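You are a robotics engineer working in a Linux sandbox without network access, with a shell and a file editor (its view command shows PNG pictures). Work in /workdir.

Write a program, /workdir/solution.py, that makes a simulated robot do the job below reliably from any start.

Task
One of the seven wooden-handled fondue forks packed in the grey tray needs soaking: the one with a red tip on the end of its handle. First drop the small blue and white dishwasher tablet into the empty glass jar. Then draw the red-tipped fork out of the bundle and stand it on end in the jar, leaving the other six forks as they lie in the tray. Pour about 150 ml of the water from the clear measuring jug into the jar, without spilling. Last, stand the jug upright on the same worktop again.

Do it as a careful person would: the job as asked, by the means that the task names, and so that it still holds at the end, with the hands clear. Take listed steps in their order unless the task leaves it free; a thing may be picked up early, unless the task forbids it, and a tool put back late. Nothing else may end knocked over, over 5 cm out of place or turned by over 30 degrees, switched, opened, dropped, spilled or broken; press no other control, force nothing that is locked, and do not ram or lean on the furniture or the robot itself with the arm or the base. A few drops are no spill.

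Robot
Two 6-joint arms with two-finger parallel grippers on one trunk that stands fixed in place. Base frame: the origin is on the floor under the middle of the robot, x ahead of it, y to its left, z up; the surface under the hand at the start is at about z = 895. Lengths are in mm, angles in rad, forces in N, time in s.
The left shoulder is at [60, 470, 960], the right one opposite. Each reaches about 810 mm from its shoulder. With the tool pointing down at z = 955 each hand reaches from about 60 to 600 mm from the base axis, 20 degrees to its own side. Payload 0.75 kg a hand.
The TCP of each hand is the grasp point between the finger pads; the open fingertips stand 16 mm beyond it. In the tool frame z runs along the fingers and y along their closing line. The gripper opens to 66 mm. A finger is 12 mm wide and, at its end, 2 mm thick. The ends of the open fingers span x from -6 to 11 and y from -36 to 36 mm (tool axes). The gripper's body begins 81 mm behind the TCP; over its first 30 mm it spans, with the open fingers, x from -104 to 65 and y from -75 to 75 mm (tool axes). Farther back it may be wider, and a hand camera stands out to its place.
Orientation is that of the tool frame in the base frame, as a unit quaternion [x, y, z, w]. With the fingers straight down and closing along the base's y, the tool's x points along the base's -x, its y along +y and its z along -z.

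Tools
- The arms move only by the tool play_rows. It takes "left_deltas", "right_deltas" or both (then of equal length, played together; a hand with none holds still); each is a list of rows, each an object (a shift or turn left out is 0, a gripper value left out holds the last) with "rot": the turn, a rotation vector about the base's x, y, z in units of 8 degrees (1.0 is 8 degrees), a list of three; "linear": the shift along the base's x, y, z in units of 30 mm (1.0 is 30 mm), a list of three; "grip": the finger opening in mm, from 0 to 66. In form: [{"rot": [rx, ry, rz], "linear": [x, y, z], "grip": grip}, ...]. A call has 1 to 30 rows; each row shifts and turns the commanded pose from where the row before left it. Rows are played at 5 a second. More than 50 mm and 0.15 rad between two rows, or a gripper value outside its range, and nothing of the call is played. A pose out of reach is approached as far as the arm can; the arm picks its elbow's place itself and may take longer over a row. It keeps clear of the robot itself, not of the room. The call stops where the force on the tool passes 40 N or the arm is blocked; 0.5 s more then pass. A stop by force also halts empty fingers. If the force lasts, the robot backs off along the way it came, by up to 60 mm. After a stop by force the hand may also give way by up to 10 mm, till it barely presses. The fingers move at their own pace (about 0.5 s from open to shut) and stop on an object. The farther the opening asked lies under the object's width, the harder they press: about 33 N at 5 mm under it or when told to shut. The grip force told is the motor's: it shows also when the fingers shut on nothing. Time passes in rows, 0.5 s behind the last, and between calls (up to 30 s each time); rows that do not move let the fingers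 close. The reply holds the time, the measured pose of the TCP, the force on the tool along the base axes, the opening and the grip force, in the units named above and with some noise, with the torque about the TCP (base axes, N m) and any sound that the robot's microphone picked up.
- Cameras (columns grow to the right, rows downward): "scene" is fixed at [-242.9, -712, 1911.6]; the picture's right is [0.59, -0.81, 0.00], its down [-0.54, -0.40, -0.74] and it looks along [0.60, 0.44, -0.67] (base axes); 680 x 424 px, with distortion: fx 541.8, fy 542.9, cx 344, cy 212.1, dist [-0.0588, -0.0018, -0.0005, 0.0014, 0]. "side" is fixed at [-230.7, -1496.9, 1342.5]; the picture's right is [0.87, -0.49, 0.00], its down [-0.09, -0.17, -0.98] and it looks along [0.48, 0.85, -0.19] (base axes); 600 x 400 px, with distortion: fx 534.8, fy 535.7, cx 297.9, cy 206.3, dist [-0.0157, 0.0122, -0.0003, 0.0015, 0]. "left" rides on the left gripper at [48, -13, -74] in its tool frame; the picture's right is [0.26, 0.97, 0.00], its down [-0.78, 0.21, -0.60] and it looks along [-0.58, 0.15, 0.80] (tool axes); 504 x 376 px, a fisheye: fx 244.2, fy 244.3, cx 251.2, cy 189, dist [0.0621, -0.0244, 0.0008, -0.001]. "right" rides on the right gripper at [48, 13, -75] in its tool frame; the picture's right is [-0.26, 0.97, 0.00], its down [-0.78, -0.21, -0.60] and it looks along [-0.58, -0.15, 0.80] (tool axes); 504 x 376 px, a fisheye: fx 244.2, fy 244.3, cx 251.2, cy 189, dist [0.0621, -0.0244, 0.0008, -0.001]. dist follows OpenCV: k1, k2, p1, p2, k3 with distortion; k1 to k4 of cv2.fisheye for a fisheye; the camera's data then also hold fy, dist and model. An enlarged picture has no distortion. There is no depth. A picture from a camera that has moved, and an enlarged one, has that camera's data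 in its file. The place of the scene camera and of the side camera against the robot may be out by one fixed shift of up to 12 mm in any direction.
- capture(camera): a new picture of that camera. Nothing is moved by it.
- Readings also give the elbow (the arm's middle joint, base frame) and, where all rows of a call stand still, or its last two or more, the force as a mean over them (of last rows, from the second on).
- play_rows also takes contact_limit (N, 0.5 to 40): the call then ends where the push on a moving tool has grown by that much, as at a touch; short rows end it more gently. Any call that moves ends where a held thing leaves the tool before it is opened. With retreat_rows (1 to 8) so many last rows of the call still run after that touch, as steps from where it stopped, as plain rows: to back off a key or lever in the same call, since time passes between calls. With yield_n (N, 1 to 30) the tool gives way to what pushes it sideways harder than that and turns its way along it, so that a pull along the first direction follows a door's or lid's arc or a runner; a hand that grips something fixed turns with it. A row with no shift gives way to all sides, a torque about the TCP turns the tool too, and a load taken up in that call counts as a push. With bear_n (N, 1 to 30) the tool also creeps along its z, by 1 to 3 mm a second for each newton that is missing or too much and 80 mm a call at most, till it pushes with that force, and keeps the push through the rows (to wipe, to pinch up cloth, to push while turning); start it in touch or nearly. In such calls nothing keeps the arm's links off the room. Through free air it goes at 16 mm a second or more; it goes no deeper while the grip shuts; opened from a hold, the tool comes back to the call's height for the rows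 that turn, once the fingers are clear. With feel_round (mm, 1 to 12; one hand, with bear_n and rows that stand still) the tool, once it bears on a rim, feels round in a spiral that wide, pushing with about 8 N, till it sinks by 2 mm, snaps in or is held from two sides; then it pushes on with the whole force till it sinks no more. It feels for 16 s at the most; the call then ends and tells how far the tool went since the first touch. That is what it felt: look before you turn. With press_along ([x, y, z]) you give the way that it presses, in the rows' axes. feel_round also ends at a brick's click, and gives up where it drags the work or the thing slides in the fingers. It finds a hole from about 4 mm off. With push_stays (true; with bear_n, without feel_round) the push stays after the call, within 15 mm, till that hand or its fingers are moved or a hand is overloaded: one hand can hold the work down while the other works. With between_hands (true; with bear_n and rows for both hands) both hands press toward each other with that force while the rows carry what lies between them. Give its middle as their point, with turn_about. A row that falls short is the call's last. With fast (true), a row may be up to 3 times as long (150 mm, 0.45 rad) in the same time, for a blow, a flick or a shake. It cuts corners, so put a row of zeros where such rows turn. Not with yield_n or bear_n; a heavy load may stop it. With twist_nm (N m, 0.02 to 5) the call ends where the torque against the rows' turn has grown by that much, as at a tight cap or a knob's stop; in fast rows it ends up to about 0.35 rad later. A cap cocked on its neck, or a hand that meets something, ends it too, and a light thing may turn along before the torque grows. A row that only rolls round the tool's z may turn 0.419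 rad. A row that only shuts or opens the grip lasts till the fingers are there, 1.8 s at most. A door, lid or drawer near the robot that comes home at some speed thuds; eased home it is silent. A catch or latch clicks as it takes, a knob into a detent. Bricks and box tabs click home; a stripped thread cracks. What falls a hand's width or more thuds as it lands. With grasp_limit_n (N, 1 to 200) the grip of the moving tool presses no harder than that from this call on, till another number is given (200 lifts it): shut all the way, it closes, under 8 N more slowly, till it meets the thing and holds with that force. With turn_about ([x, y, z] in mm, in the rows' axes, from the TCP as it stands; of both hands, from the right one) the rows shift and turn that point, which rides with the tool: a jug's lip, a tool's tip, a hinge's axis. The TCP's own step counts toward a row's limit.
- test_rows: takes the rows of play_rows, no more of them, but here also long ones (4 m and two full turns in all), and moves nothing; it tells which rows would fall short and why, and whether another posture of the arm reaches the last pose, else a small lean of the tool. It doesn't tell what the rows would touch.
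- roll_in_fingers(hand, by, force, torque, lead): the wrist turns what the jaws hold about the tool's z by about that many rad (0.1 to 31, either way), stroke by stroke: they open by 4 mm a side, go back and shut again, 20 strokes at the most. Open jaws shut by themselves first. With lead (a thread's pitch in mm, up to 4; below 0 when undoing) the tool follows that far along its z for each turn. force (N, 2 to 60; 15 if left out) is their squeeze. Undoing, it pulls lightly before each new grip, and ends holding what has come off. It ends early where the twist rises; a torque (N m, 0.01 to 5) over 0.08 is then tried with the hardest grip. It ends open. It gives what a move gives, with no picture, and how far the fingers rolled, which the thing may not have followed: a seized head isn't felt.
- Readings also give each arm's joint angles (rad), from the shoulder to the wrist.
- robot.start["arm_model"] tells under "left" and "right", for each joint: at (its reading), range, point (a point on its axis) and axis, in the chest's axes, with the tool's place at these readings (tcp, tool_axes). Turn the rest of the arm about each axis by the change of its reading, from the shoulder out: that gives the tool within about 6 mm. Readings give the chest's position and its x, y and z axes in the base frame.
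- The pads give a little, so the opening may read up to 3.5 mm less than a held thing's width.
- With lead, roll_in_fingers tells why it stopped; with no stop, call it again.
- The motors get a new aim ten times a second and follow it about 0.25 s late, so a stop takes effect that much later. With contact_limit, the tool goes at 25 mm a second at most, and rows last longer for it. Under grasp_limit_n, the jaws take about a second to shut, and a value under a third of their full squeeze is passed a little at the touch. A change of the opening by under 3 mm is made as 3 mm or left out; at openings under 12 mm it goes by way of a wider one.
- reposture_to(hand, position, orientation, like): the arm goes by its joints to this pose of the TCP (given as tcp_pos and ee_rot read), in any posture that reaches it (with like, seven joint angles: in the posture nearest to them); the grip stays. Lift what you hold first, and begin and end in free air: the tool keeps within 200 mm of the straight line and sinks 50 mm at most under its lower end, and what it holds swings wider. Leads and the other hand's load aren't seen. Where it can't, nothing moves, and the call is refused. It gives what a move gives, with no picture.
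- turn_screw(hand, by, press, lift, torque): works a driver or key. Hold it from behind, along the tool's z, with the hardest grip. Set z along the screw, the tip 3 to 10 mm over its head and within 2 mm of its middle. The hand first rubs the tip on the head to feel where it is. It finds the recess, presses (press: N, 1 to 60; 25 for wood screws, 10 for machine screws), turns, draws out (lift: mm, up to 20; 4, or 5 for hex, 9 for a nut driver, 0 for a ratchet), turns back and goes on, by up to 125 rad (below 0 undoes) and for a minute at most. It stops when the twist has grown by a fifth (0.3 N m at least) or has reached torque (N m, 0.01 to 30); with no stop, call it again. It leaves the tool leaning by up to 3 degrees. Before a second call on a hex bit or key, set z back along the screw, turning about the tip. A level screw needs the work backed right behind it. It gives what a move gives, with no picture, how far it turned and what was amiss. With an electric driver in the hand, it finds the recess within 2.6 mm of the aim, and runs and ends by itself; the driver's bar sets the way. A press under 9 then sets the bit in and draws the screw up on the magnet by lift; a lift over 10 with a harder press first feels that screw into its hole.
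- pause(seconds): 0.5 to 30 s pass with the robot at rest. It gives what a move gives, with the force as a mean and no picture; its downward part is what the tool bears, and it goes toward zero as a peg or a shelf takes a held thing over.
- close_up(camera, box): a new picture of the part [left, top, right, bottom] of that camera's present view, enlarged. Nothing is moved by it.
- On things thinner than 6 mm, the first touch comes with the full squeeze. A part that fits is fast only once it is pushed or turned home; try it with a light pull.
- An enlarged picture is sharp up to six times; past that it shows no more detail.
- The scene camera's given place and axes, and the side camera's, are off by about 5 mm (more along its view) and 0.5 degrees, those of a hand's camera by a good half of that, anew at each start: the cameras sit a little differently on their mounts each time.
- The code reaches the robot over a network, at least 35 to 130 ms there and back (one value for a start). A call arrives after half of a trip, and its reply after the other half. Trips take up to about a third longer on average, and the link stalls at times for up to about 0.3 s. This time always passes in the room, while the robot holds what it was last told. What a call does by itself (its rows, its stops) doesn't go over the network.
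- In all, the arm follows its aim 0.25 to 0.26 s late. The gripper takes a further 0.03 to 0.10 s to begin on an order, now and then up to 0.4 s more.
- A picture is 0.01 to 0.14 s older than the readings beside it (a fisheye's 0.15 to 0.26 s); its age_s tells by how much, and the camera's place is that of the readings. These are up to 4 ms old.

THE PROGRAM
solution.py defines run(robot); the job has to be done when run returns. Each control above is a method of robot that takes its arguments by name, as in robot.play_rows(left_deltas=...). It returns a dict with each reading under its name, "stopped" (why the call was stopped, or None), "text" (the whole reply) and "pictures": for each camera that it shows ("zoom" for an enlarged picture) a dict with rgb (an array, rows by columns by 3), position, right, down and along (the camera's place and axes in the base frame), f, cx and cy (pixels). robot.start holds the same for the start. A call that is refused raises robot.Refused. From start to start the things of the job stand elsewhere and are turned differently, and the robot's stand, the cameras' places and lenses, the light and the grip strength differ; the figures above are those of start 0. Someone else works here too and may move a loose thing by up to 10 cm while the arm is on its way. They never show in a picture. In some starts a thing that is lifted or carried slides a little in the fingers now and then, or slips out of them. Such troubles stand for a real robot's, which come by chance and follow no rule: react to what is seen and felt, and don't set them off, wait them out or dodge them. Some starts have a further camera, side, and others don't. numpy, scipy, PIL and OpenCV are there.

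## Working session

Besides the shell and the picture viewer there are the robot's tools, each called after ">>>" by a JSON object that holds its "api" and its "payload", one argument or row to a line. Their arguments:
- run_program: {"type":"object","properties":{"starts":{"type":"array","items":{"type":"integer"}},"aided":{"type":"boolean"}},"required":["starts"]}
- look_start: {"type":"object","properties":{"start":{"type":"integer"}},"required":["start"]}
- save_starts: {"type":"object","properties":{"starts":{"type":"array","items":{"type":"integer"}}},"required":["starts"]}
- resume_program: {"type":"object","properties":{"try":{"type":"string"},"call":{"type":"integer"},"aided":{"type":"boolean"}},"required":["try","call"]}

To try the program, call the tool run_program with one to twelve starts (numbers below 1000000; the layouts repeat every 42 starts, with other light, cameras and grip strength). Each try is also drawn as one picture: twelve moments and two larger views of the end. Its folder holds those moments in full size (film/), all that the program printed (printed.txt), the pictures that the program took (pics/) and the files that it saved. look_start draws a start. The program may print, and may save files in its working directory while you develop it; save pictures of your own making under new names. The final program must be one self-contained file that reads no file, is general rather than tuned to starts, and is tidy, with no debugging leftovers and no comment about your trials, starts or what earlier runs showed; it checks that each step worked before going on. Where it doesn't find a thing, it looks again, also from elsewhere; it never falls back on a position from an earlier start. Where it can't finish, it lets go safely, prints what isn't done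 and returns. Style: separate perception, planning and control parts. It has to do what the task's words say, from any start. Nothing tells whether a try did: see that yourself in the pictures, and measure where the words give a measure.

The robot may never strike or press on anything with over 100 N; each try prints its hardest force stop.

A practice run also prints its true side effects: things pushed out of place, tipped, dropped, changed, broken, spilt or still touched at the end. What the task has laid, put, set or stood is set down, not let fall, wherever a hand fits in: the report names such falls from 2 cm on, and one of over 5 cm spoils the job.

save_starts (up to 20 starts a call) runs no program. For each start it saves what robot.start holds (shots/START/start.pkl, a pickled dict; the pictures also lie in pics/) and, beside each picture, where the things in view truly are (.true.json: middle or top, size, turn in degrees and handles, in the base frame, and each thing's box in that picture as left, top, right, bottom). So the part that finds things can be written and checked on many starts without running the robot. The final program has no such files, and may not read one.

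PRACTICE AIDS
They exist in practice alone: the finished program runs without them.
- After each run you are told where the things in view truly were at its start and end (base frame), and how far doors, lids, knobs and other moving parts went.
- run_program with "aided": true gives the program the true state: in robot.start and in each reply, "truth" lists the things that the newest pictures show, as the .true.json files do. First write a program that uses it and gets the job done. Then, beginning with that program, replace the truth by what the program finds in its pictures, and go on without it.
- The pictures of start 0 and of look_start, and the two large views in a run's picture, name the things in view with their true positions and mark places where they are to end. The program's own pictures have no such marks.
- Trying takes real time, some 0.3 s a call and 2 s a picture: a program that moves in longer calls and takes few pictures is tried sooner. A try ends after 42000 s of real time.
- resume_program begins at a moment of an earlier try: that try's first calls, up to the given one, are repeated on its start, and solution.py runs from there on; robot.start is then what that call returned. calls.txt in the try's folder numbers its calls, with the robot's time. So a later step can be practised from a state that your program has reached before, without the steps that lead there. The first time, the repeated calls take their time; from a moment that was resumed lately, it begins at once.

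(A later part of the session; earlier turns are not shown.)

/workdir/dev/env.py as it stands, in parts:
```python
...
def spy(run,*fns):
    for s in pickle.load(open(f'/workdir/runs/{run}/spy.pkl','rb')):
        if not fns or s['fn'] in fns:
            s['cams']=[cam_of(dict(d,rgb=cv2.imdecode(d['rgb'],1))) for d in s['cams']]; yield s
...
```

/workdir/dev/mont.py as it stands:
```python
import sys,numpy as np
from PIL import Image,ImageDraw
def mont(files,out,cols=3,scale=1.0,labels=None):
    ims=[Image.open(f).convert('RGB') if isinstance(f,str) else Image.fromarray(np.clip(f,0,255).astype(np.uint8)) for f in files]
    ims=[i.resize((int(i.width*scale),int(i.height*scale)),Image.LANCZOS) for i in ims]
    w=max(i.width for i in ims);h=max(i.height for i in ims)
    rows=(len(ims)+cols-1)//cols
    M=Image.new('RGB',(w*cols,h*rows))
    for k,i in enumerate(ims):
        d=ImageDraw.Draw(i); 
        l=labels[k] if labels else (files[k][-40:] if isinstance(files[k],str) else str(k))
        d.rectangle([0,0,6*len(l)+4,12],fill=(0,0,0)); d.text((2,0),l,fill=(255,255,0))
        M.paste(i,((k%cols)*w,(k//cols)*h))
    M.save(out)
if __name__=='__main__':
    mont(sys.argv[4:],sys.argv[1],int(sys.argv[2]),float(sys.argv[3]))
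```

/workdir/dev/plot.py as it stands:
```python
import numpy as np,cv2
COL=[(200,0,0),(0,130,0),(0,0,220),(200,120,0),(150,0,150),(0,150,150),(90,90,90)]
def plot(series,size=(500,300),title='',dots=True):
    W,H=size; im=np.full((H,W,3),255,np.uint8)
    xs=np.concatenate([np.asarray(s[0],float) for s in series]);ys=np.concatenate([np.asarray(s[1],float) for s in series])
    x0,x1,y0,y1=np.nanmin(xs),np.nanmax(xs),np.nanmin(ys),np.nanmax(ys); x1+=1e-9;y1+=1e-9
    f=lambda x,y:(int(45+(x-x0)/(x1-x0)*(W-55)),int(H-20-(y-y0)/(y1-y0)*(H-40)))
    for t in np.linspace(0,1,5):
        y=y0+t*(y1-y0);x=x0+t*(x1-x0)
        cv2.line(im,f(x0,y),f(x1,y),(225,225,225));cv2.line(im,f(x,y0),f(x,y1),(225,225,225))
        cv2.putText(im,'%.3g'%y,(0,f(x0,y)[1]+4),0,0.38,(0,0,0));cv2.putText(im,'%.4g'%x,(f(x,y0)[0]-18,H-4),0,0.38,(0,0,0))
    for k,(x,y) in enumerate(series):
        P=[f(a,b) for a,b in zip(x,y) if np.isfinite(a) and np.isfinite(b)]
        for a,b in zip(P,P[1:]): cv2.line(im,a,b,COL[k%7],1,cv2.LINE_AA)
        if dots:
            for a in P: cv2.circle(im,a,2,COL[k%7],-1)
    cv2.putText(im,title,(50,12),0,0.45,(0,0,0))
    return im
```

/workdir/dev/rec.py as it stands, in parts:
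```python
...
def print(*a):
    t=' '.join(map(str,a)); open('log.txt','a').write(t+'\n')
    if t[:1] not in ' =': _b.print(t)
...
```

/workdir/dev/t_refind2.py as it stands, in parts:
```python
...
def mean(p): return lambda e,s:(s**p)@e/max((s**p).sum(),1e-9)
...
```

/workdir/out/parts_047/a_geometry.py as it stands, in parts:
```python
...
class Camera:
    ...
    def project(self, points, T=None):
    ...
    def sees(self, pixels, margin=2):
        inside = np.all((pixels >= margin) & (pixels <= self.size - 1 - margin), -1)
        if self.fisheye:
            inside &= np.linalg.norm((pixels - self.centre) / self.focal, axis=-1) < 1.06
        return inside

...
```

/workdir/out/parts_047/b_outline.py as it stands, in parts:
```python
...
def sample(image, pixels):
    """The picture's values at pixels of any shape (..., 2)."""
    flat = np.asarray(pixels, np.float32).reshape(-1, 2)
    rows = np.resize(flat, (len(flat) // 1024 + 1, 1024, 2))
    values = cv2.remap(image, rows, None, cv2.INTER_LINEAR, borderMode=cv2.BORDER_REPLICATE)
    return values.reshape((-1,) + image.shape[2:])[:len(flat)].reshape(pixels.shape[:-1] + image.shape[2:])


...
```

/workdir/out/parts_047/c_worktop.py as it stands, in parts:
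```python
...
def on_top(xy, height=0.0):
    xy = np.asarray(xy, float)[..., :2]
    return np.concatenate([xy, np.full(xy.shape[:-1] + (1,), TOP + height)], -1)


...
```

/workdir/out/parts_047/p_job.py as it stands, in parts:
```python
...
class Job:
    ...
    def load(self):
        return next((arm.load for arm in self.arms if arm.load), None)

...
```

View /tmp/m.png

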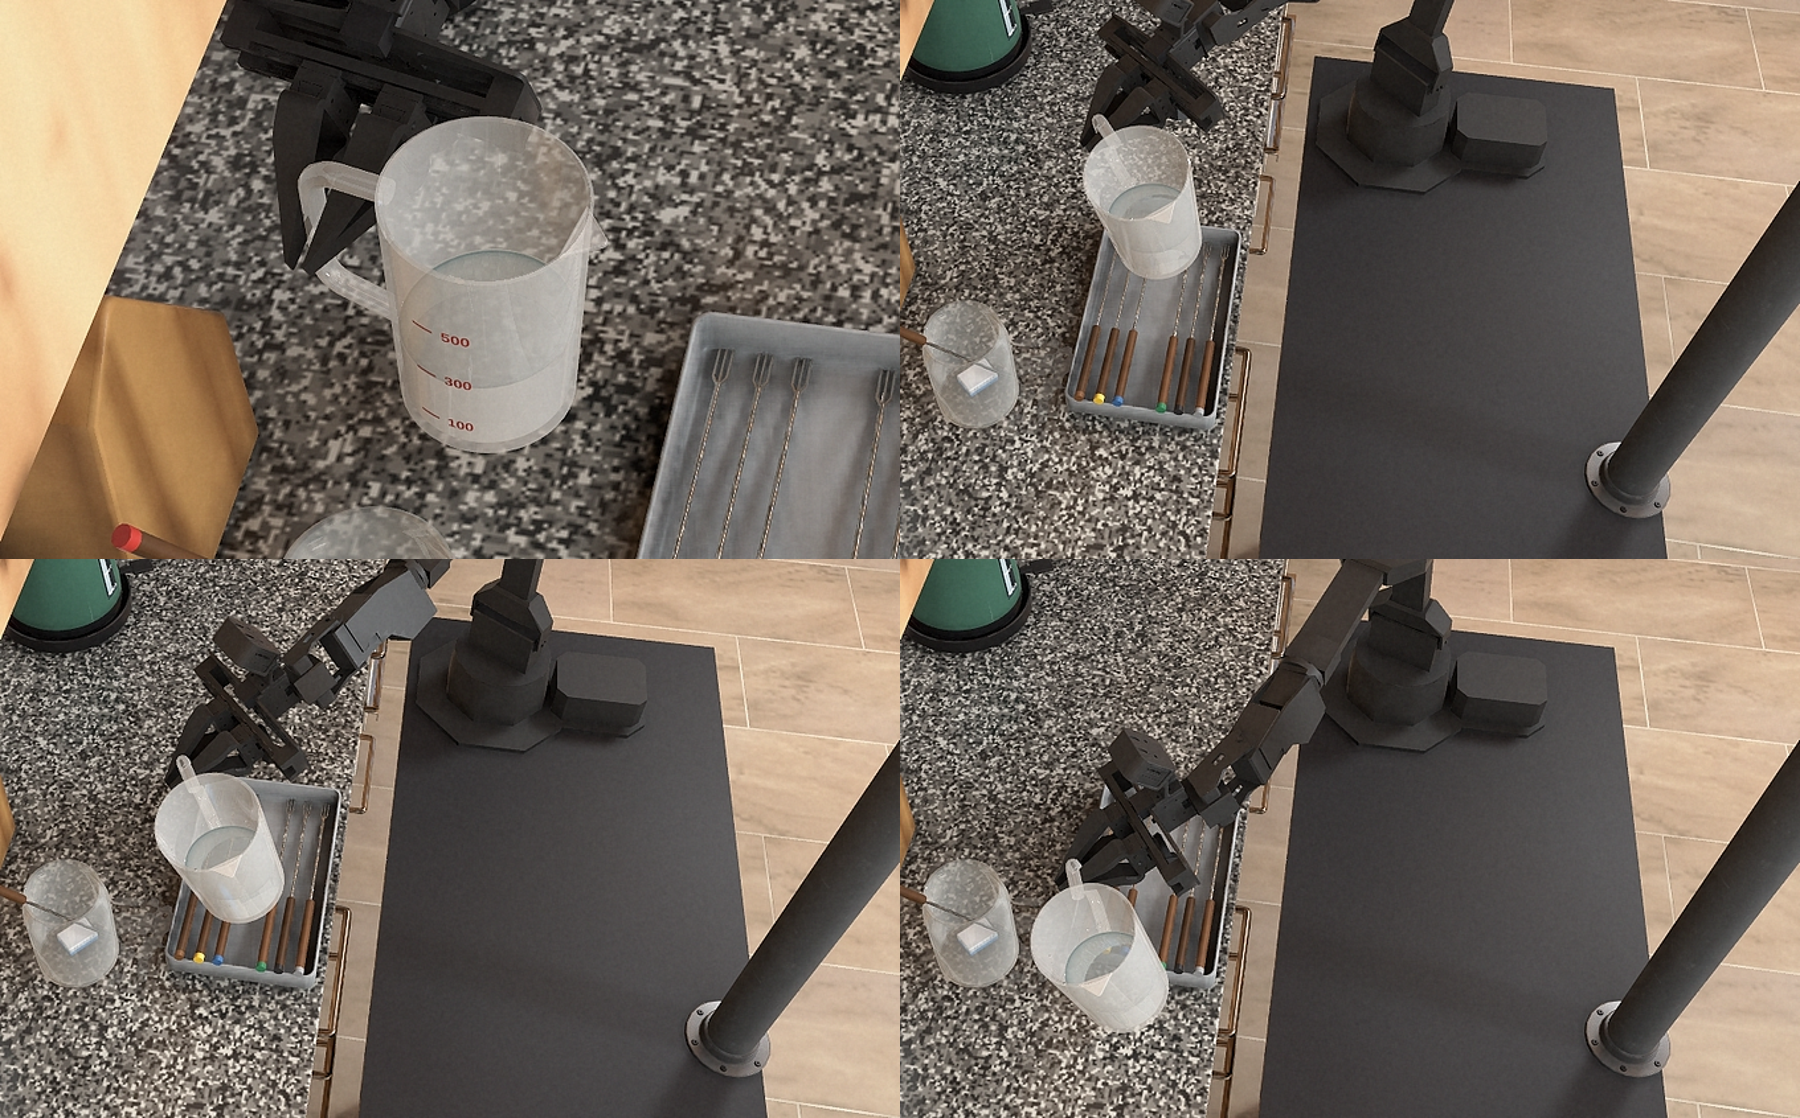

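```bash
cd /workdir; cat dev/t_puddle.py; cat dev/env.py; cat runs/048_start1090/calls.txt | tail -12; ls runs/047_start1090/film
```

```text
exec(open('/workdir/dev/env.py').read())
import PIL.Image,re
rows=[]; N=300
for run in sys.argv[1:]:
    S=list(spy(run,'find_vessels')); A,B=S[-2],S[-1]; jar=B['res'][0]; txt=open(f'runs/{run}/log.txt').read()
    if 'read tilt' not in txt or 'Done' not in txt: continue
    d=float(re.findall(r'   pour .*\] (-?\d+)',txt)[-1])*DEG
    u,v=np.meshgrid(np.arange(N)-190.,np.arange(N)-150.); P=on_top(jar[:2,3]+u[...,None]*heading(d)[:2]-v[...,None]*heading(d+np.pi/2)[:2])
    tot=np.zeros((N,N)); cnt=np.zeros((N,N))
    for a,b in zip(A['cams'],B['cams']):
        if a.fisheye or np.linalg.norm(a.position-A['cams'][0].position)>1: break
        ga,gb=[blur(c.rgb.mean(-1),1.2) for c in (a,b)]
        M=np.eye(3,dtype=np.float32); M[:2,2]=cv2.phaseCorrelate(ga,gb)[0]
        try: M=cv2.findTransformECC(ga,gb,M,cv2.MOTION_HOMOGRAPHY,(3,40,1e-5),None,1)[1]
        except Exception: pass
        gb=cv2.warpPerspective(gb,M,ga.shape[::-1],flags=cv2.INTER_LINEAR|cv2.WARP_INVERSE_MAP,borderMode=cv2.BORDER_REPLICATE)
        df=ga-gb; df=blur(np.abs(df-blur(df,6)),2.5); px=a.project(P); ok=a.sees(px,14); tot+=sample(df,px)*ok; cnt+=ok
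    D=tot/np.maximum(cnt,1); eye=a.position if False else A['cams'][0].position; mask=np.zeros((N,N),np.uint8)
    for T,r,h in ((jar,50,130),(A['res'][1],58,145),(B['res'][1],58,145)):
        pts=np.concatenate([apply(T,ring(r,z,np.linspace(0,6.3,20))) for z in (0,h)]+([apply(T,JUG_HANDLE*[1.15,1,1])] if h>140 else []))
        g=eye+(pts-eye)*((eye[2]-TOP)/(eye[2]-pts[:,2]))[:,None]-jar[:3,3]
        cv2.fillConvexPoly(mask,cv2.convexHull(np.c_[g@heading(d)+190,150-g@heading(d+np.pi/2)].round().astype(np.int32)),1)
    noise=np.median(D[cnt>0]); wet=(D>noise*1.6+1)&(mask==0)
    im=np.dstack([(D*18).clip(0,255)]*3); im[mask>0]=im[mask>0]*[0.3,0.3,0.5]+[0,0,40]; im[cnt==0]=[40,0,0]; im=np.ascontiguousarray(im.astype(np.uint8))
    cv2.circle(im,(190,150),44,(0,255,0),1); cv2.putText(im,'%s %dx %d'%(run.replace('_start',' '),len(re.findall('read tilt',txt)),wet.sum()),(3,14),0,0.5,(255,255,0),1); rows.append(im)
W=6; rows+=[np.zeros_like(rows[0])]*(-len(rows)%W)
PIL.Image.fromarray(np.vstack([np.hstack(rows[i:i+W]) for i in range(0,len(rows),W)])).save('out/m.png')
import sys,glob,pickle,json,os
import numpy as np
np.set_printoptions(suppress=True,linewidth=160,precision=2)
sys.path.insert(0,'/workdir/dev')
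for _f in sorted(glob.glob('/workdir/parts/*.py')): exec(compile(open(_f).read(),_f,'exec'))
from mont import mont
from plot import plot
def start_of(s): return pickle.load(open(f'/workdir/shots/{s}/start.pkl','rb'))
_st=start_of(0)
KIN={h:Kinematics(_st['arm_model'][h],np.array(_st['chest position'],float)) for h in('left','right')}
def load_rec(run):
    log=pickle.load(open(f'/workdir/runs/{run}/rec.pkl','rb'))
    for n,k,r in log:
        for p in r.get('pictures',{}).values(): p['rgb']=cv2.imdecode(p['rgb'],1)
    return log
def cam_of(d):
    c=Camera.__new__(Camera); c.screens=NO_BALLS; c.__dict__.update(d); c.rgb=c.rgb.astype(np.float32); return c
def views(run): return [cam_of(d) for d in pickle.load(open(f'/workdir/runs/{run}/views.pkl','rb'))]
SURVEYS=[42,85,129,176,227,273,317,361,409,459]
def layout(s):
    th={}
    for k in (s%42,s%42+42,s%42+84):
      for f in glob.glob(f'/workdir/shots/{k}/pics/*.true.json'):
        for t in json.load(open(f))['things']:
            if t['name']=='right worktop' or 'centre' in t: th.setdefault(t['name'],[]).append(t)
    L={}; g=lambda n:th[n][0]
    t=g('dishwasher tablet'); L['tablet']=np.r_[t['centre'][:2],t['yaw']*DEG]
    L['jar']=np.array(g('empty jar')['centre'][:2])
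    t=g('measuring jug'); L['jug']=np.r_[np.array(t['centre'][:2])+23.5*heading(t['yaw']*DEG)[:2],t['yaw']*DEG]
    L['fork']=np.array(g('fondue fork')['centre'][:2]); L['tray']=L['fork']-[0,3]
    w=g('right worktop')['top']; L['x0']=w[0]-200; L['dy']=w[1]+250
    return L
class Replay:
    """Plays a recorded try back to the code, offline."""
    class Refused(Exception): pass
    class End(BaseException): pass
    def __init__(s,run): s.log=load_rec(run); s.start=s.log[0][2]; s.i=0
    def __getattr__(s,n):
        def f(**k):
            s.i+=1
            if s.i>=len(s.log): raise Replay.End()
            e=s.log[s.i]; assert e[0]==n,(s.i,e[0],n); s.last=e[2]; return e[2]
        return f
class FakeArm:
    held=NO_BALLS; burdened=False
    def __init__(s,h):
        s.side=h; s.kinematics=KIN[h]; s.mount=inverse(pose(Rotation.from_quat(_st[h+'_ee_rot']).as_matrix(),_st[h+'_tcp_pos']))@Camera(_st['pictures'][h]).T
        s.q=Eyes.posture(s,*Eyes.PARK)
def fake_scene(s):
    L=layout(s); front,cov=pickle.load(open('/workdir/runs/018_start459/room.pkl','rb')); c=map_cells(10); R=layout(459)
    cov=cov&~((c[...,0]<front+330)&(c[...,1]<R['dy']+320))&(np.linalg.norm(c-R['jug'][:2]-[30,-10],axis=-1)>85)
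    cov=ndimage.shift(cov,[round((L['x0']-280)/10),round((L['dy']+100)/10)],order=0,mode='nearest')
    cov|=(np.abs(c-L['tray'])<[83,128]).all(-1)
    way=np.array([0,-np.cos(7*DEG),-np.sin(7*DEG)])
    return Scene([FakeArm('right'),FakeArm('left')],L['x0'],cov,standing(*L['tablet']+[0,0,np.pi/2],7),pose(tool_axes(way,Z),np.r_[L['fork'],917]-123*way),standing(*L['jar']),standing(*L['jug']))
def spy(run,*fns):
    for s in pickle.load(open(f'/workdir/runs/{run}/spy.pkl','rb')):
        if not fns or s['fn'] in fns:
            s['cams']=[cam_of(dict(d,rgb=cv2.imdecode(d['rgb'],1))) for d in s['cams']]; yield s
def lines(c,sets):
    im=np.ascontiguousarray(c.rgb.clip(0,255).astype(np.uint8))
    for shape,T,col in sets:
        P=apply(T,shape(apply(inverse(T),c.position))); v=c.shows(P.mean(1))
        for a,b in c.project(P[v]): cv2.line(im,tuple(np.round(a*16).astype(int)),tuple(np.round((a+(b-a)*0.5)*16).astype(int)),col,1,cv2.LINE_AA,4)
    return im
def scene_from(cams,dropped=True):
    import io,contextlib
    j=Job.__new__(Job); j.arms=[FakeArm('right'),FakeArm('left')]; j.tablet_dropped=dropped; j.stood=None; j.levels=[]; j.water=None
    with contextlib.redirect_stdout(io.StringIO()): j.take_in(cams)
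    return j.scene
def all_looks(*pats):
    """(name, start, cameras) of recorded look-overs."""
    for p in pats or ('018','032','033','034'):
        for d in sorted(glob.glob(f'/workdir/runs/{p}*')):
            run=d.split('/')[-1]; s=int(run.split('start')[1])
            if os.path.exists(d+'/views.pkl'): yield run,s,views(run)
            elif os.path.exists(d+'/spy.pkl'):
                for x in spy(run,'find_vessels'): yield run+':%d'%x['i'],s,x['cams']
208 388.1 s capture
209 388.2 s close_up
210 388.3 s close_up
211 393.2 s play_rows
212 393.3 s close_up
213 395.5 s play_rows
214 395.5 s close_up
215 397.4 s play_rows
216 397.4 s close_up
217 399.6 s play_rows
218 399.6 s close_up
219 399.7 s capture
00_0s.png
01_30s.png
02_71s.png
03_98s.png
04_129s.png
05_163s.png
06_230s.png
07_292s.png
08_364s.png
09_453s.png
10_565s.png
11_696s.png
```

```bash
cd /workdir; cat parts/m_arm.py; cat parts/n_eyes.py
```

```text
# ======================================================================================
# Control: one arm
# ======================================================================================


class Trouble(Exception):
    """A step that did not work."""


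class Stopped(Trouble):
    """A move that the robot broke off for the force that it reckoned."""


class Moved(Trouble):
    """A thing that is no longer where it was seen."""

    def __init__(self, thing):
        super().__init__(f"the {thing} has been moved")


class Arm:
    """Moves one arm along true joint angles, making up for its offsets and its joints' friction."""

    TURN_AS_MM = 150.0
    JOINT_SPEED = 0.85
    EMPTY = 1.3  # fingers that have shut farther than this hold nothing

    def __init__(self, robot, side):
        self.robot, self.side = robot, side
        start = robot.start
        self.nominal = Kinematics(start["arm_model"][side], np.array(start["chest position"], float))
        self.kinematics = copy.copy(self.nominal)
        self.load = None
        self.holding = False  # whether the loss of the load breaks a move off
        self.note(start)
        self.command = self.read.copy()
        self.mount = inverse(self.read) @ Camera(start["pictures"][side]).T
        self.offsets = np.zeros(6)  # true joint angles less their readings
        self.way = np.zeros(6)  # the direction in which each joint last moved

    def note(self, reply):
        side = self.side
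        self.read = pose(Rotation.from_quat(reply[side + "_ee_rot"]).as_matrix(), reply[side + "_tcp_pos"])
        q = self.kinematics.from_reading(reply[side + "_joint angles"])
        self.q_read = q + self.joint_step(q, difference(self.read, self.nominal.forward(q)))
        self.opening = reply[side + "_grip_width"]
        self.force = np.array(reply.get(side + "_mean force", reply[side + "_force"]), float)  #DBG
        if reply.get("stopped"):
            self.command, self.way = self.read.copy(), np.zeros(6)
            raise (Stopped if "force" in reply["stopped"] else Trouble)(f"the {side} arm was {reply['stopped']}")
        if self.holding and self.opening < self.EMPTY:
            raise Trouble(f"the {side} hand has lost what it held")

    def adopt(self, calibration):
        self.offsets, shift, self.mount = calibration.parts()
        self.kinematics.shoulder = self.nominal.shoulder + shift

    @property
    def q(self):
        return self.q_read + self.offsets

    @property
    def pose(self):
        return self.kinematics.forward(self.q)

    @property
    def held(self):
        """The shape of the load in the tool's frame."""
        return placed(inverse(self.load.grasp), self.load.body) if self.load else NO_BALLS

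    @property
    def burdened(self):
        return bool(self.load) and self.load.body is JUG_BALLS

    def joint_step(self, q, six):
        elbow, wrist, T, axes = self.kinematics.chain(q)
        pivots = np.array([self.kinematics.shoulder] * 2 + [elbow] + [wrist] * 3)
        J = np.r_[np.cross(axes, T[:3, 3] - pivots).T, self.TURN_AS_MM * axes.T]
        return np.linalg.solve(J.T @ J + 15.0 ** 2 * np.eye(6), J.T @ np.r_[six[:3], self.TURN_AS_MM * six[3:]])

    def slop(self, q):
        """How far each joint's command turns back before the joint follows; that grows with what the joint bears."""
        reach = np.linalg.norm((self.kinematics.chain(q)[1] - self.kinematics.shoulder)[:2])
        bare = np.array([0.25, np.clip(reach / 200, 1.1, 2.3), 0.8, 0.2, 0.4, 0.25])
        return (bare + self.burdened * np.array([0.05, 0.5, 0.15, 0.15, 0.05, 0.1])) * DEG

    @property
    def lead(self):
        """How far each joint's command is ahead of its reading."""
        return self.joint_step(self.q_read, difference(self.command, self.read))

    def _row(self, q_command):
        step = difference(self.nominal.forward(q_command), self.command)
        step /= max(np.linalg.norm(step[:3]) / 49, np.linalg.norm(step[3:]) / 0.148, 1)
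        self.command = nudged(self.command, step)
        return {"linear": (step[:3] / 30).tolist(), "rot": (step[3:] / (8 * DEG)).tolist()}

    def _play(self, rows, **options):
        self.note(self.robot.play_rows(**{self.side + "_deltas": rows}, **options))

    def _timed(self, path, speed, turn_speed):
        """The path as runs of at most 28 rows, each of which starts and ends gently."""
        path = np.concatenate([np.linspace(a, b, int(np.abs(b - a).max() / 0.02) + 2)[:-1]
                               for a, b in zip(path, path[1:])] + [path[-1:]])
        T = self.kinematics.forward(path)
        shift = np.linalg.norm(np.diff(T[:, :3, 3], axis=0), axis=1)
        turn = np.linalg.norm(np.diff(T[:, :3, :3], axis=0), axis=(1, 2)) / np.sqrt(2)
        seconds = np.max([shift / speed, turn / turn_speed, np.abs(np.diff(path, axis=0)).max(1) / self.JOINT_SPEED], 0)
        clock = np.r_[0, np.cumsum(5 * seconds + 1e-9)]
        count = int(np.ceil(clock[-1] / 24))
        runs = []
        for begin, end in zip(np.linspace(0, clock[-1], count + 1), np.linspace(0, clock[-1], count + 1)[1:]):
            rows = int(np.ceil(end - begin)) + (3 if end - begin > 1 else 0)
            pace = np.minimum(np.minimum(np.arange(rows) + 1, rows - np.arange(rows)), 4)
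            ticks = begin + (end - begin) * np.cumsum(pace) / pace.sum()
            runs.append(np.column_stack([np.interp(ticks, clock, joint) for joint in path.T]))
        return runs

    def follow(self, path, speed=180.0, turn_speed=0.55, grip=None, rest=1, play=1.0):
        """Go through true joint angles from where the arm stands; play is the share of the slop that is made up for."""
        for run in self._timed(np.vstack([self.q, path]), speed, turn_speed):
            lead = needed = self.lead
            turning_point, rows = self.q, []
            for index, q in enumerate(run):
                change = q - turning_point
                moved = np.abs(change) > 0.06 * DEG
                way = np.where(moved, np.sign(change), self.way)
                needed = needed + (way - self.way) * self.slop(q) * play / 2
                gently = len(run) > 14 and index < len(run) - 1
                lead = lead + np.clip(needed - lead, -0.8 * DEG, 0.8 * DEG) if gently else needed
                self.way, turning_point = way, np.where(moved, q, turning_point)
                rows.append(self._row(q - self.offsets + lead))
            if grip is not None:
                rows[0]["grip"], grip = float(grip), None
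            self._play(rows + [{}] * rest)

    def joints_along(self, poses):
        """Joint angles for poses that follow one another, in the posture that the arm has."""
        path = self.kinematics.track(np.array(poses), self.q)
        if self.kinematics.slack(path).min() < 0:
            raise Trouble(f"the {self.side} arm cannot reach that far")
        return path

    def straight(self, T, speed=60.0, play=1.0):
        step = difference(T, self.pose)
        count = int(max(np.linalg.norm(step[:3]) / 10, np.linalg.norm(step[3:]) / 0.05)) + 1
        self.follow(self.joints_along([between(self.pose, T, t) for t in np.linspace(0, 1, count + 1)[1:]]), speed, 0.4, play=play)

    def settle(self, T, within=1.5, tries=6):
        """Creep up on a pose; within is in mm, for all directions or along each axis of the tool."""
        for _ in range(tries):
            error = difference(T, self.pose)
            if np.linalg.norm(error[:3] @ T[:3, :3] / within) < 1 and np.linalg.norm(error[3:]) < np.max(within) * 0.6 * DEG:
                return True
            self.straight(T, play=0.7)
        return False

    def creep(self, T, way, step=6.0, aside=1.5):
        """Go to a pose along a direction in short steps, keeping to the line; tells how far short it was held up."""
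        lost = 0.0
        for _ in range(int(apart(T, self.pose) / step) + 10):
            error = T[:3, 3] - self.pose[:3, 3]
            left = error @ way
            off = np.linalg.norm(error - left * way)
            if lost == 0:
                idle = self.lead - self.way * self.slop(self.q) / 2
            if (left < 1 and off < aside) or lost > 11:
                break
            advance = min(left, step if off < aside else step / 3)
            self.straight(shifted(T, (advance - left) * way), speed=40, play=0.8)
            gained = left - (T[:3, 3] - self.pose[:3, 3]) @ way
            lost = lost + advance - gained if gained < 0.5 * advance else 0.0
        if lost > 4:  # take the push back
            self.way = np.zeros(6)
            self._play([self._row(self.q_read + idle), {}])
        return (T[:3, 3] - self.pose[:3, 3]) @ way

    def grip(self, opening):
        self._play([{"grip": float(opening)}, {}])
        return self.opening

    def wait(self, seconds):
        self.note(self.robot.pause(seconds=seconds))


# ======================================================================================
# Control: taking pictures
# ======================================================================================


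class Eyes:
    """Takes pictures and works out where each was truly taken from."""

    # x, y, z, yaw and lean of the left hand; the right hand mirrors them
    SURVEY = [(320, 330, 1160, -0.3, 0.25), (400, 330, 1170, -0.3, 0.6), (330, 80, 1160, -0.35, 0.45), (390, 140, 1140, -1.3, 0.25)]
    FURTHER = [(380, 430, 1150, -0.9, 0.6), (300, 220, 1170, 0.2, 0.1), (400, 220, 1150, -0.6, 0.7), (330, 60, 1140, -0.8, 0.25)]
    PARK = (170, 700, 1170, 1.0, 0.1)

    def __init__(self, robot, arms):
        self.robot, self.arms = robot, arms
        self.scene = Camera(robot.start["pictures"]["scene"])
        self.worktop = None
        self.gains = {}

    @staticmethod
    def posture(arm, x, y, z, yaw, lean):
        side = 1 if arm.side == "left" else -1
        return arm.kinematics.solve(pose(tool_facing(side * yaw, lean), [x, side * y, z]))

    def _screens(self, name):
        """What may stand in a camera's way: the arms, but of its own only the fingers."""
        return np.concatenate([Figure(arm, arm.opening).whole(arm.q)[-2 * len(FINGER_BALLS) if arm.side == name else 0:]
                               for arm in self.arms])

    def _enlarged(self, name, camera, low, high):
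        """An enlarged part of a camera's view, with that camera's true pose."""
        box = [int(v) for v in (*np.maximum(low, 0), *np.minimum(high, camera.size))]
        zoom = Camera(self.robot.close_up(camera=name, box=box)["pictures"]["zoom"], self._screens(name))
        zoom.T = camera.T @ inverse(camera.told) @ zoom.told
        zoom.rgb *= self.gains.get(name, 1)
        return zoom

    def _around(self, name, camera, centre, radius):
        pixel = camera.project(centre)
        if not camera.sees(pixel):
            return []
        shape = np.ones(2) if camera.fisheye else camera.size / camera.size[1]
        half = np.minimum(shape * camera.focal * radius / np.linalg.norm(centre - camera.position), camera.size / 2)
        low = np.clip(pixel - half, 0, camera.size - 2 * half)
        return [self._enlarged(name, camera, low, low + 2 * half)]

    def from_above(self, centre, radius):
        """A list of the scene camera's enlarged picture of a place; empty if it is out of view."""
        return self._around("scene", self.scene, centre, radius)

    def whole_worktop(self):
        """Enlarged pictures of the scene camera that together cover the worktop within reach."""
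        cells = np.stack(np.meshgrid(np.arange(240, 760, 20), np.arange(-500, 420, 20)), -1).reshape(-1, 2)
        pixels = self.scene.project(on_top(cells))
        pixels = pixels[self.scene.sees(pixels)]
        first, span, tile = pixels.min(0), np.ptp(pixels, axis=0), self.scene.size / 2.6
        count = np.ceil(span / (tile - 12)).astype(int)
        zooms = []
        for index in np.ndindex(*count):
            low = np.clip(first + span * (np.array(index) + 0.5) / count - tile / 2, 0, self.scene.size - tile)
            if np.all((pixels > low + 8) & (pixels < low + tile - 8), 1).sum() > 12:
                zooms.append(self._enlarged("scene", self.scene, low, low + tile))
        return zooms

    def _shot(self, arm):
        shot = self.robot.capture(camera=arm.side)["pictures"][arm.side]
        camera = Camera(shot, self._screens(arm.side))
        camera.T = arm.pose @ arm.mount
        camera.rgb *= self.gains.get(arm.side, 1)
        return shot, camera

    def _balance(self, name, cameras):
        self.gains[name] = white_balance(cameras)
        for camera in cameras:
            camera.rgb *= self.gains[name]

    def from_hand(self, arm, centre=None, radius=None, trim=True):
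        """A list of the hand's picture and, for a given place, an enlarged one; trims the arm's calibration."""
        arm.wait(0.5)
        camera = self._shot(arm)[1]
        if trim and camera.position[2] > TOP + 140 and self.worktop.locate(camera, (12, 3), 3):
            error = difference(camera.T @ inverse(arm.mount), arm.pose)
            arm.offsets = arm.offsets + arm.joint_step(arm.q, error)
        return [camera] + ([] if centre is None else self._around(arm.side, camera, centre, radius))

    def survey(self):
        """Look over the worktop from above and with both hands, and calibrate on it; returns the pictures."""
        calibrations = [Calibration(arm.nominal, arm.q, arm.mount) for arm in self.arms]
        for arm in self.arms:
            arm.follow([self.posture(arm, *self.PARK)], grip=66)
        zooms = self.whole_worktop()
        self._balance("scene", zooms)
        self.worktop = Worktop(zooms)
        taken = []
        for arm, calibration in zip(self.arms, calibrations):
            shots = []
            for place, opening in zip(self.SURVEY, (66, 66, 66, 30)):
                arm.follow([self.posture(arm, *place)], grip=opening, rest=3)
                shot, camera = self._shot(arm)
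                shots.append((shot, arm.opening))
                sighting = self.worktop.locate(camera, (70, 6, 3), 30)
                if sighting:
                    calibration.add(arm.q_read, *sighting, camera)
                taken.append((calibration, arm.q_read, camera))
            calibration.seat = fit_mount(arm.mount, shots)
            self._balance(arm.side, [camera for owner, _, camera in taken if owner is calibration])
            arm.follow([self.posture(arm, *place) for place in (self.SURVEY[0], self.PARK)], grip=66)
            if len(calibration.sightings) < 2:
                raise Trouble(f"the {arm.side} hand's camera could not be calibrated on the worktop")
        self.scene.T = calibrate_together(self.scene.T, calibrations)
        for arm, calibration in zip(self.arms, calibrations):
            arm.adopt(calibration)
        for zoom in zooms:
            zoom.T = self.scene.T @ inverse(self.scene.told) @ zoom.told
        self.worktop = Worktop(zooms)
        for calibration, q, camera in taken:
            camera.T = calibration.camera_pose(q)
            self.worktop.locate(camera, (4,), 2)
        for _, _, camera in taken:
            self.worktop.add(camera, 0.3)
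        return zooms + [camera for _, _, camera in taken]
```

```bash
cd /workdir; export OMP_NUM_THREADS=1; cat > /tmp/w.py <<'E'
exec(open('/workdir/dev/env.py').read())
import PIL.Image
S=list(spy('047_start1090','find_vessels'))
out=[]
for s in S[2:4]:
    ims=[]
    N=360
    u,v=np.meshgrid(np.arange(N),np.arange(N)); P=on_top(np.stack([560-v*0.7,160-u*0.7],-1))
    tot=np.zeros((N,N,3)); cnt=np.zeros((N,N,1))
    for c in s['cams']:
        if c.fisheye or np.linalg.norm(c.position-s['cams'][0].position)>1: continue
        px=c.project(P); ok=c.sees(px,4)[...,None]; tot+=sample(c.rgb,px)*ok; cnt+=ok
    out.append(tot/np.maximum(cnt,1)); print(s['i'])
    for c in s['cams']:
        if c.fisheye:
            px=c.project(P); ok=c.sees(px,4)[...,None]
            if ok.mean()>0.9: ims.append(sample(c.rgb,px)*ok)
    out+=ims[:4]+[np.zeros((N,N,3))]*(4-len(ims[:4]))
PIL.Image.fromarray(np.vstack([np.hstack(out[:5]),np.hstack(out[5:])]).clip(0,255).astype(np.uint8)).save('/tmp/m.png')
E
python3 /tmp/w.py
```

```text
187
260
```

View /tmp/m.png

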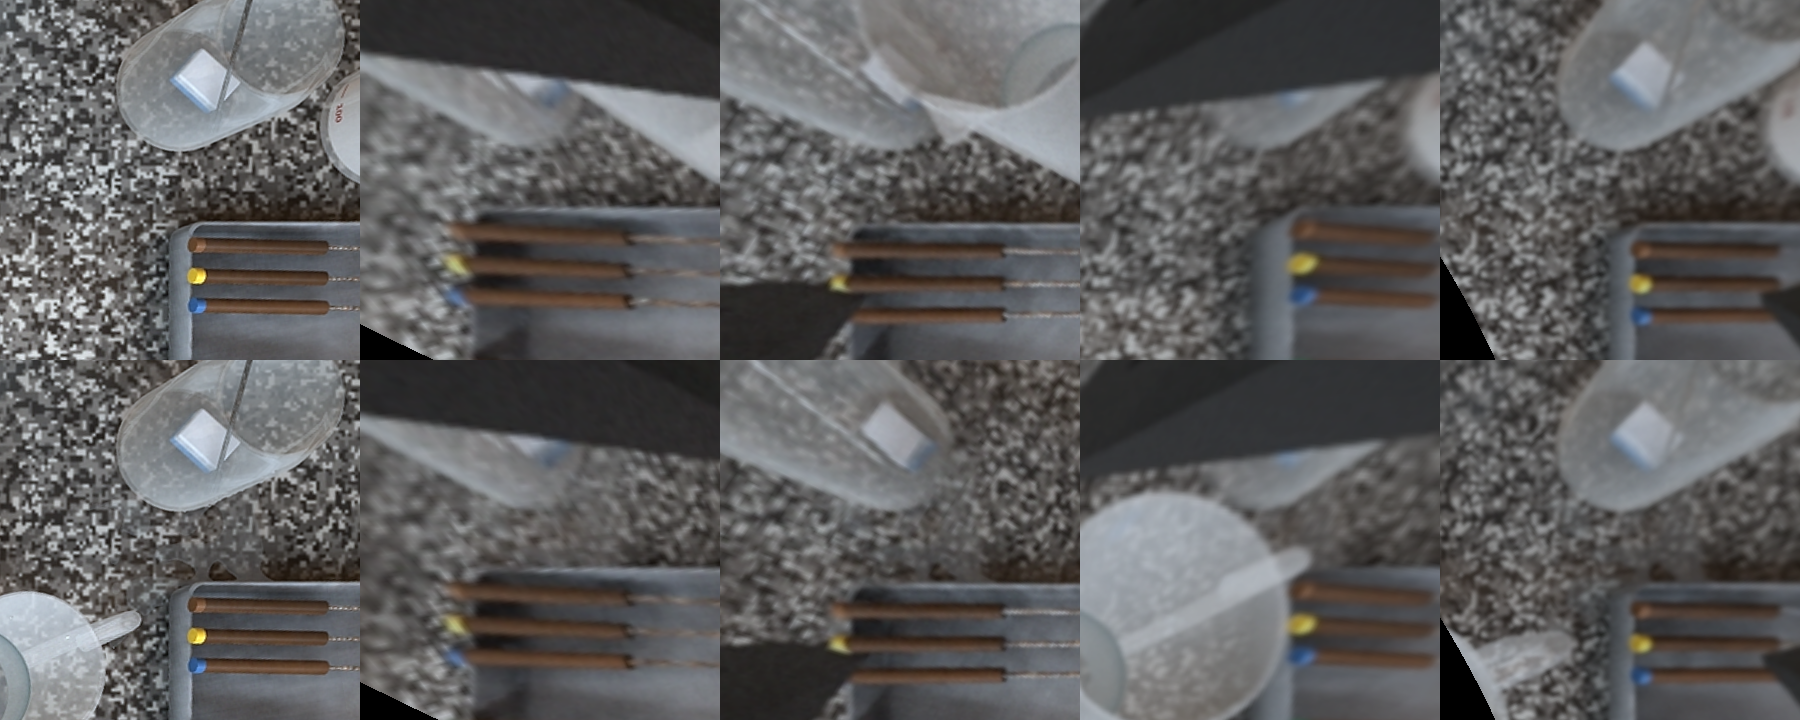

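```bash
cd /workdir; export OMP_NUM_THREADS=1; cat > /tmp/w.py <<'E'
exec(open('/workdir/dev/env.py').read())
import PIL.Image
out=[]
for f in ['047_start1090/pics/224','047_start1090/pics/232','047_start1090/pics/243']+['048_start1090/pics/%d'%k for k in (246,248,250,252)]+['047_start1090/pics/265']:
    j=json.load(open(f'/workdir/runs/{f}_zoom.json')); 
    if not out: print(j)
    rgb=np.array(PIL.Image.open(f'/workdir/runs/{f}_zoom.png').convert('RGB')).astype(np.float32)
    N=440
    u,v=np.meshgrid(np.arange(N),np.arange(N)); P=on_top(np.stack([520-v*0.5,130-u*0.5],-1))
    j=j.get('camera',j)
    d=P-np.array(j['position']); z=d@np.array(j['along']); px=np.stack([d@np.array(j['right'])/z*j['f']+j['cx'],d@np.array(j['down'])/z*j['f']+j['cy']],-1).astype(np.float32)
    out.append(cv2.remap(rgb,px[...,0],px[...,1],1))
PIL.Image.fromarray((np.vstack([np.hstack(out[:4]),np.hstack(out[4:])])*1.3).clip(0,255).astype(np.uint8)).save('/tmp/m.png')
E
python3 /tmp/w.py
```

```text
{'position': [203.2, 598.8, 1995.5], 'right': [-0.988, -0.1543, 0.0], 'down': [-0.1216, 0.7788, -0.6154], 'along': [0.0949, -0.608, -0.7882], 'f': 1601.2, 'cx': 564.4, 'cy': 173.0, 'age_s': 0.03}
```

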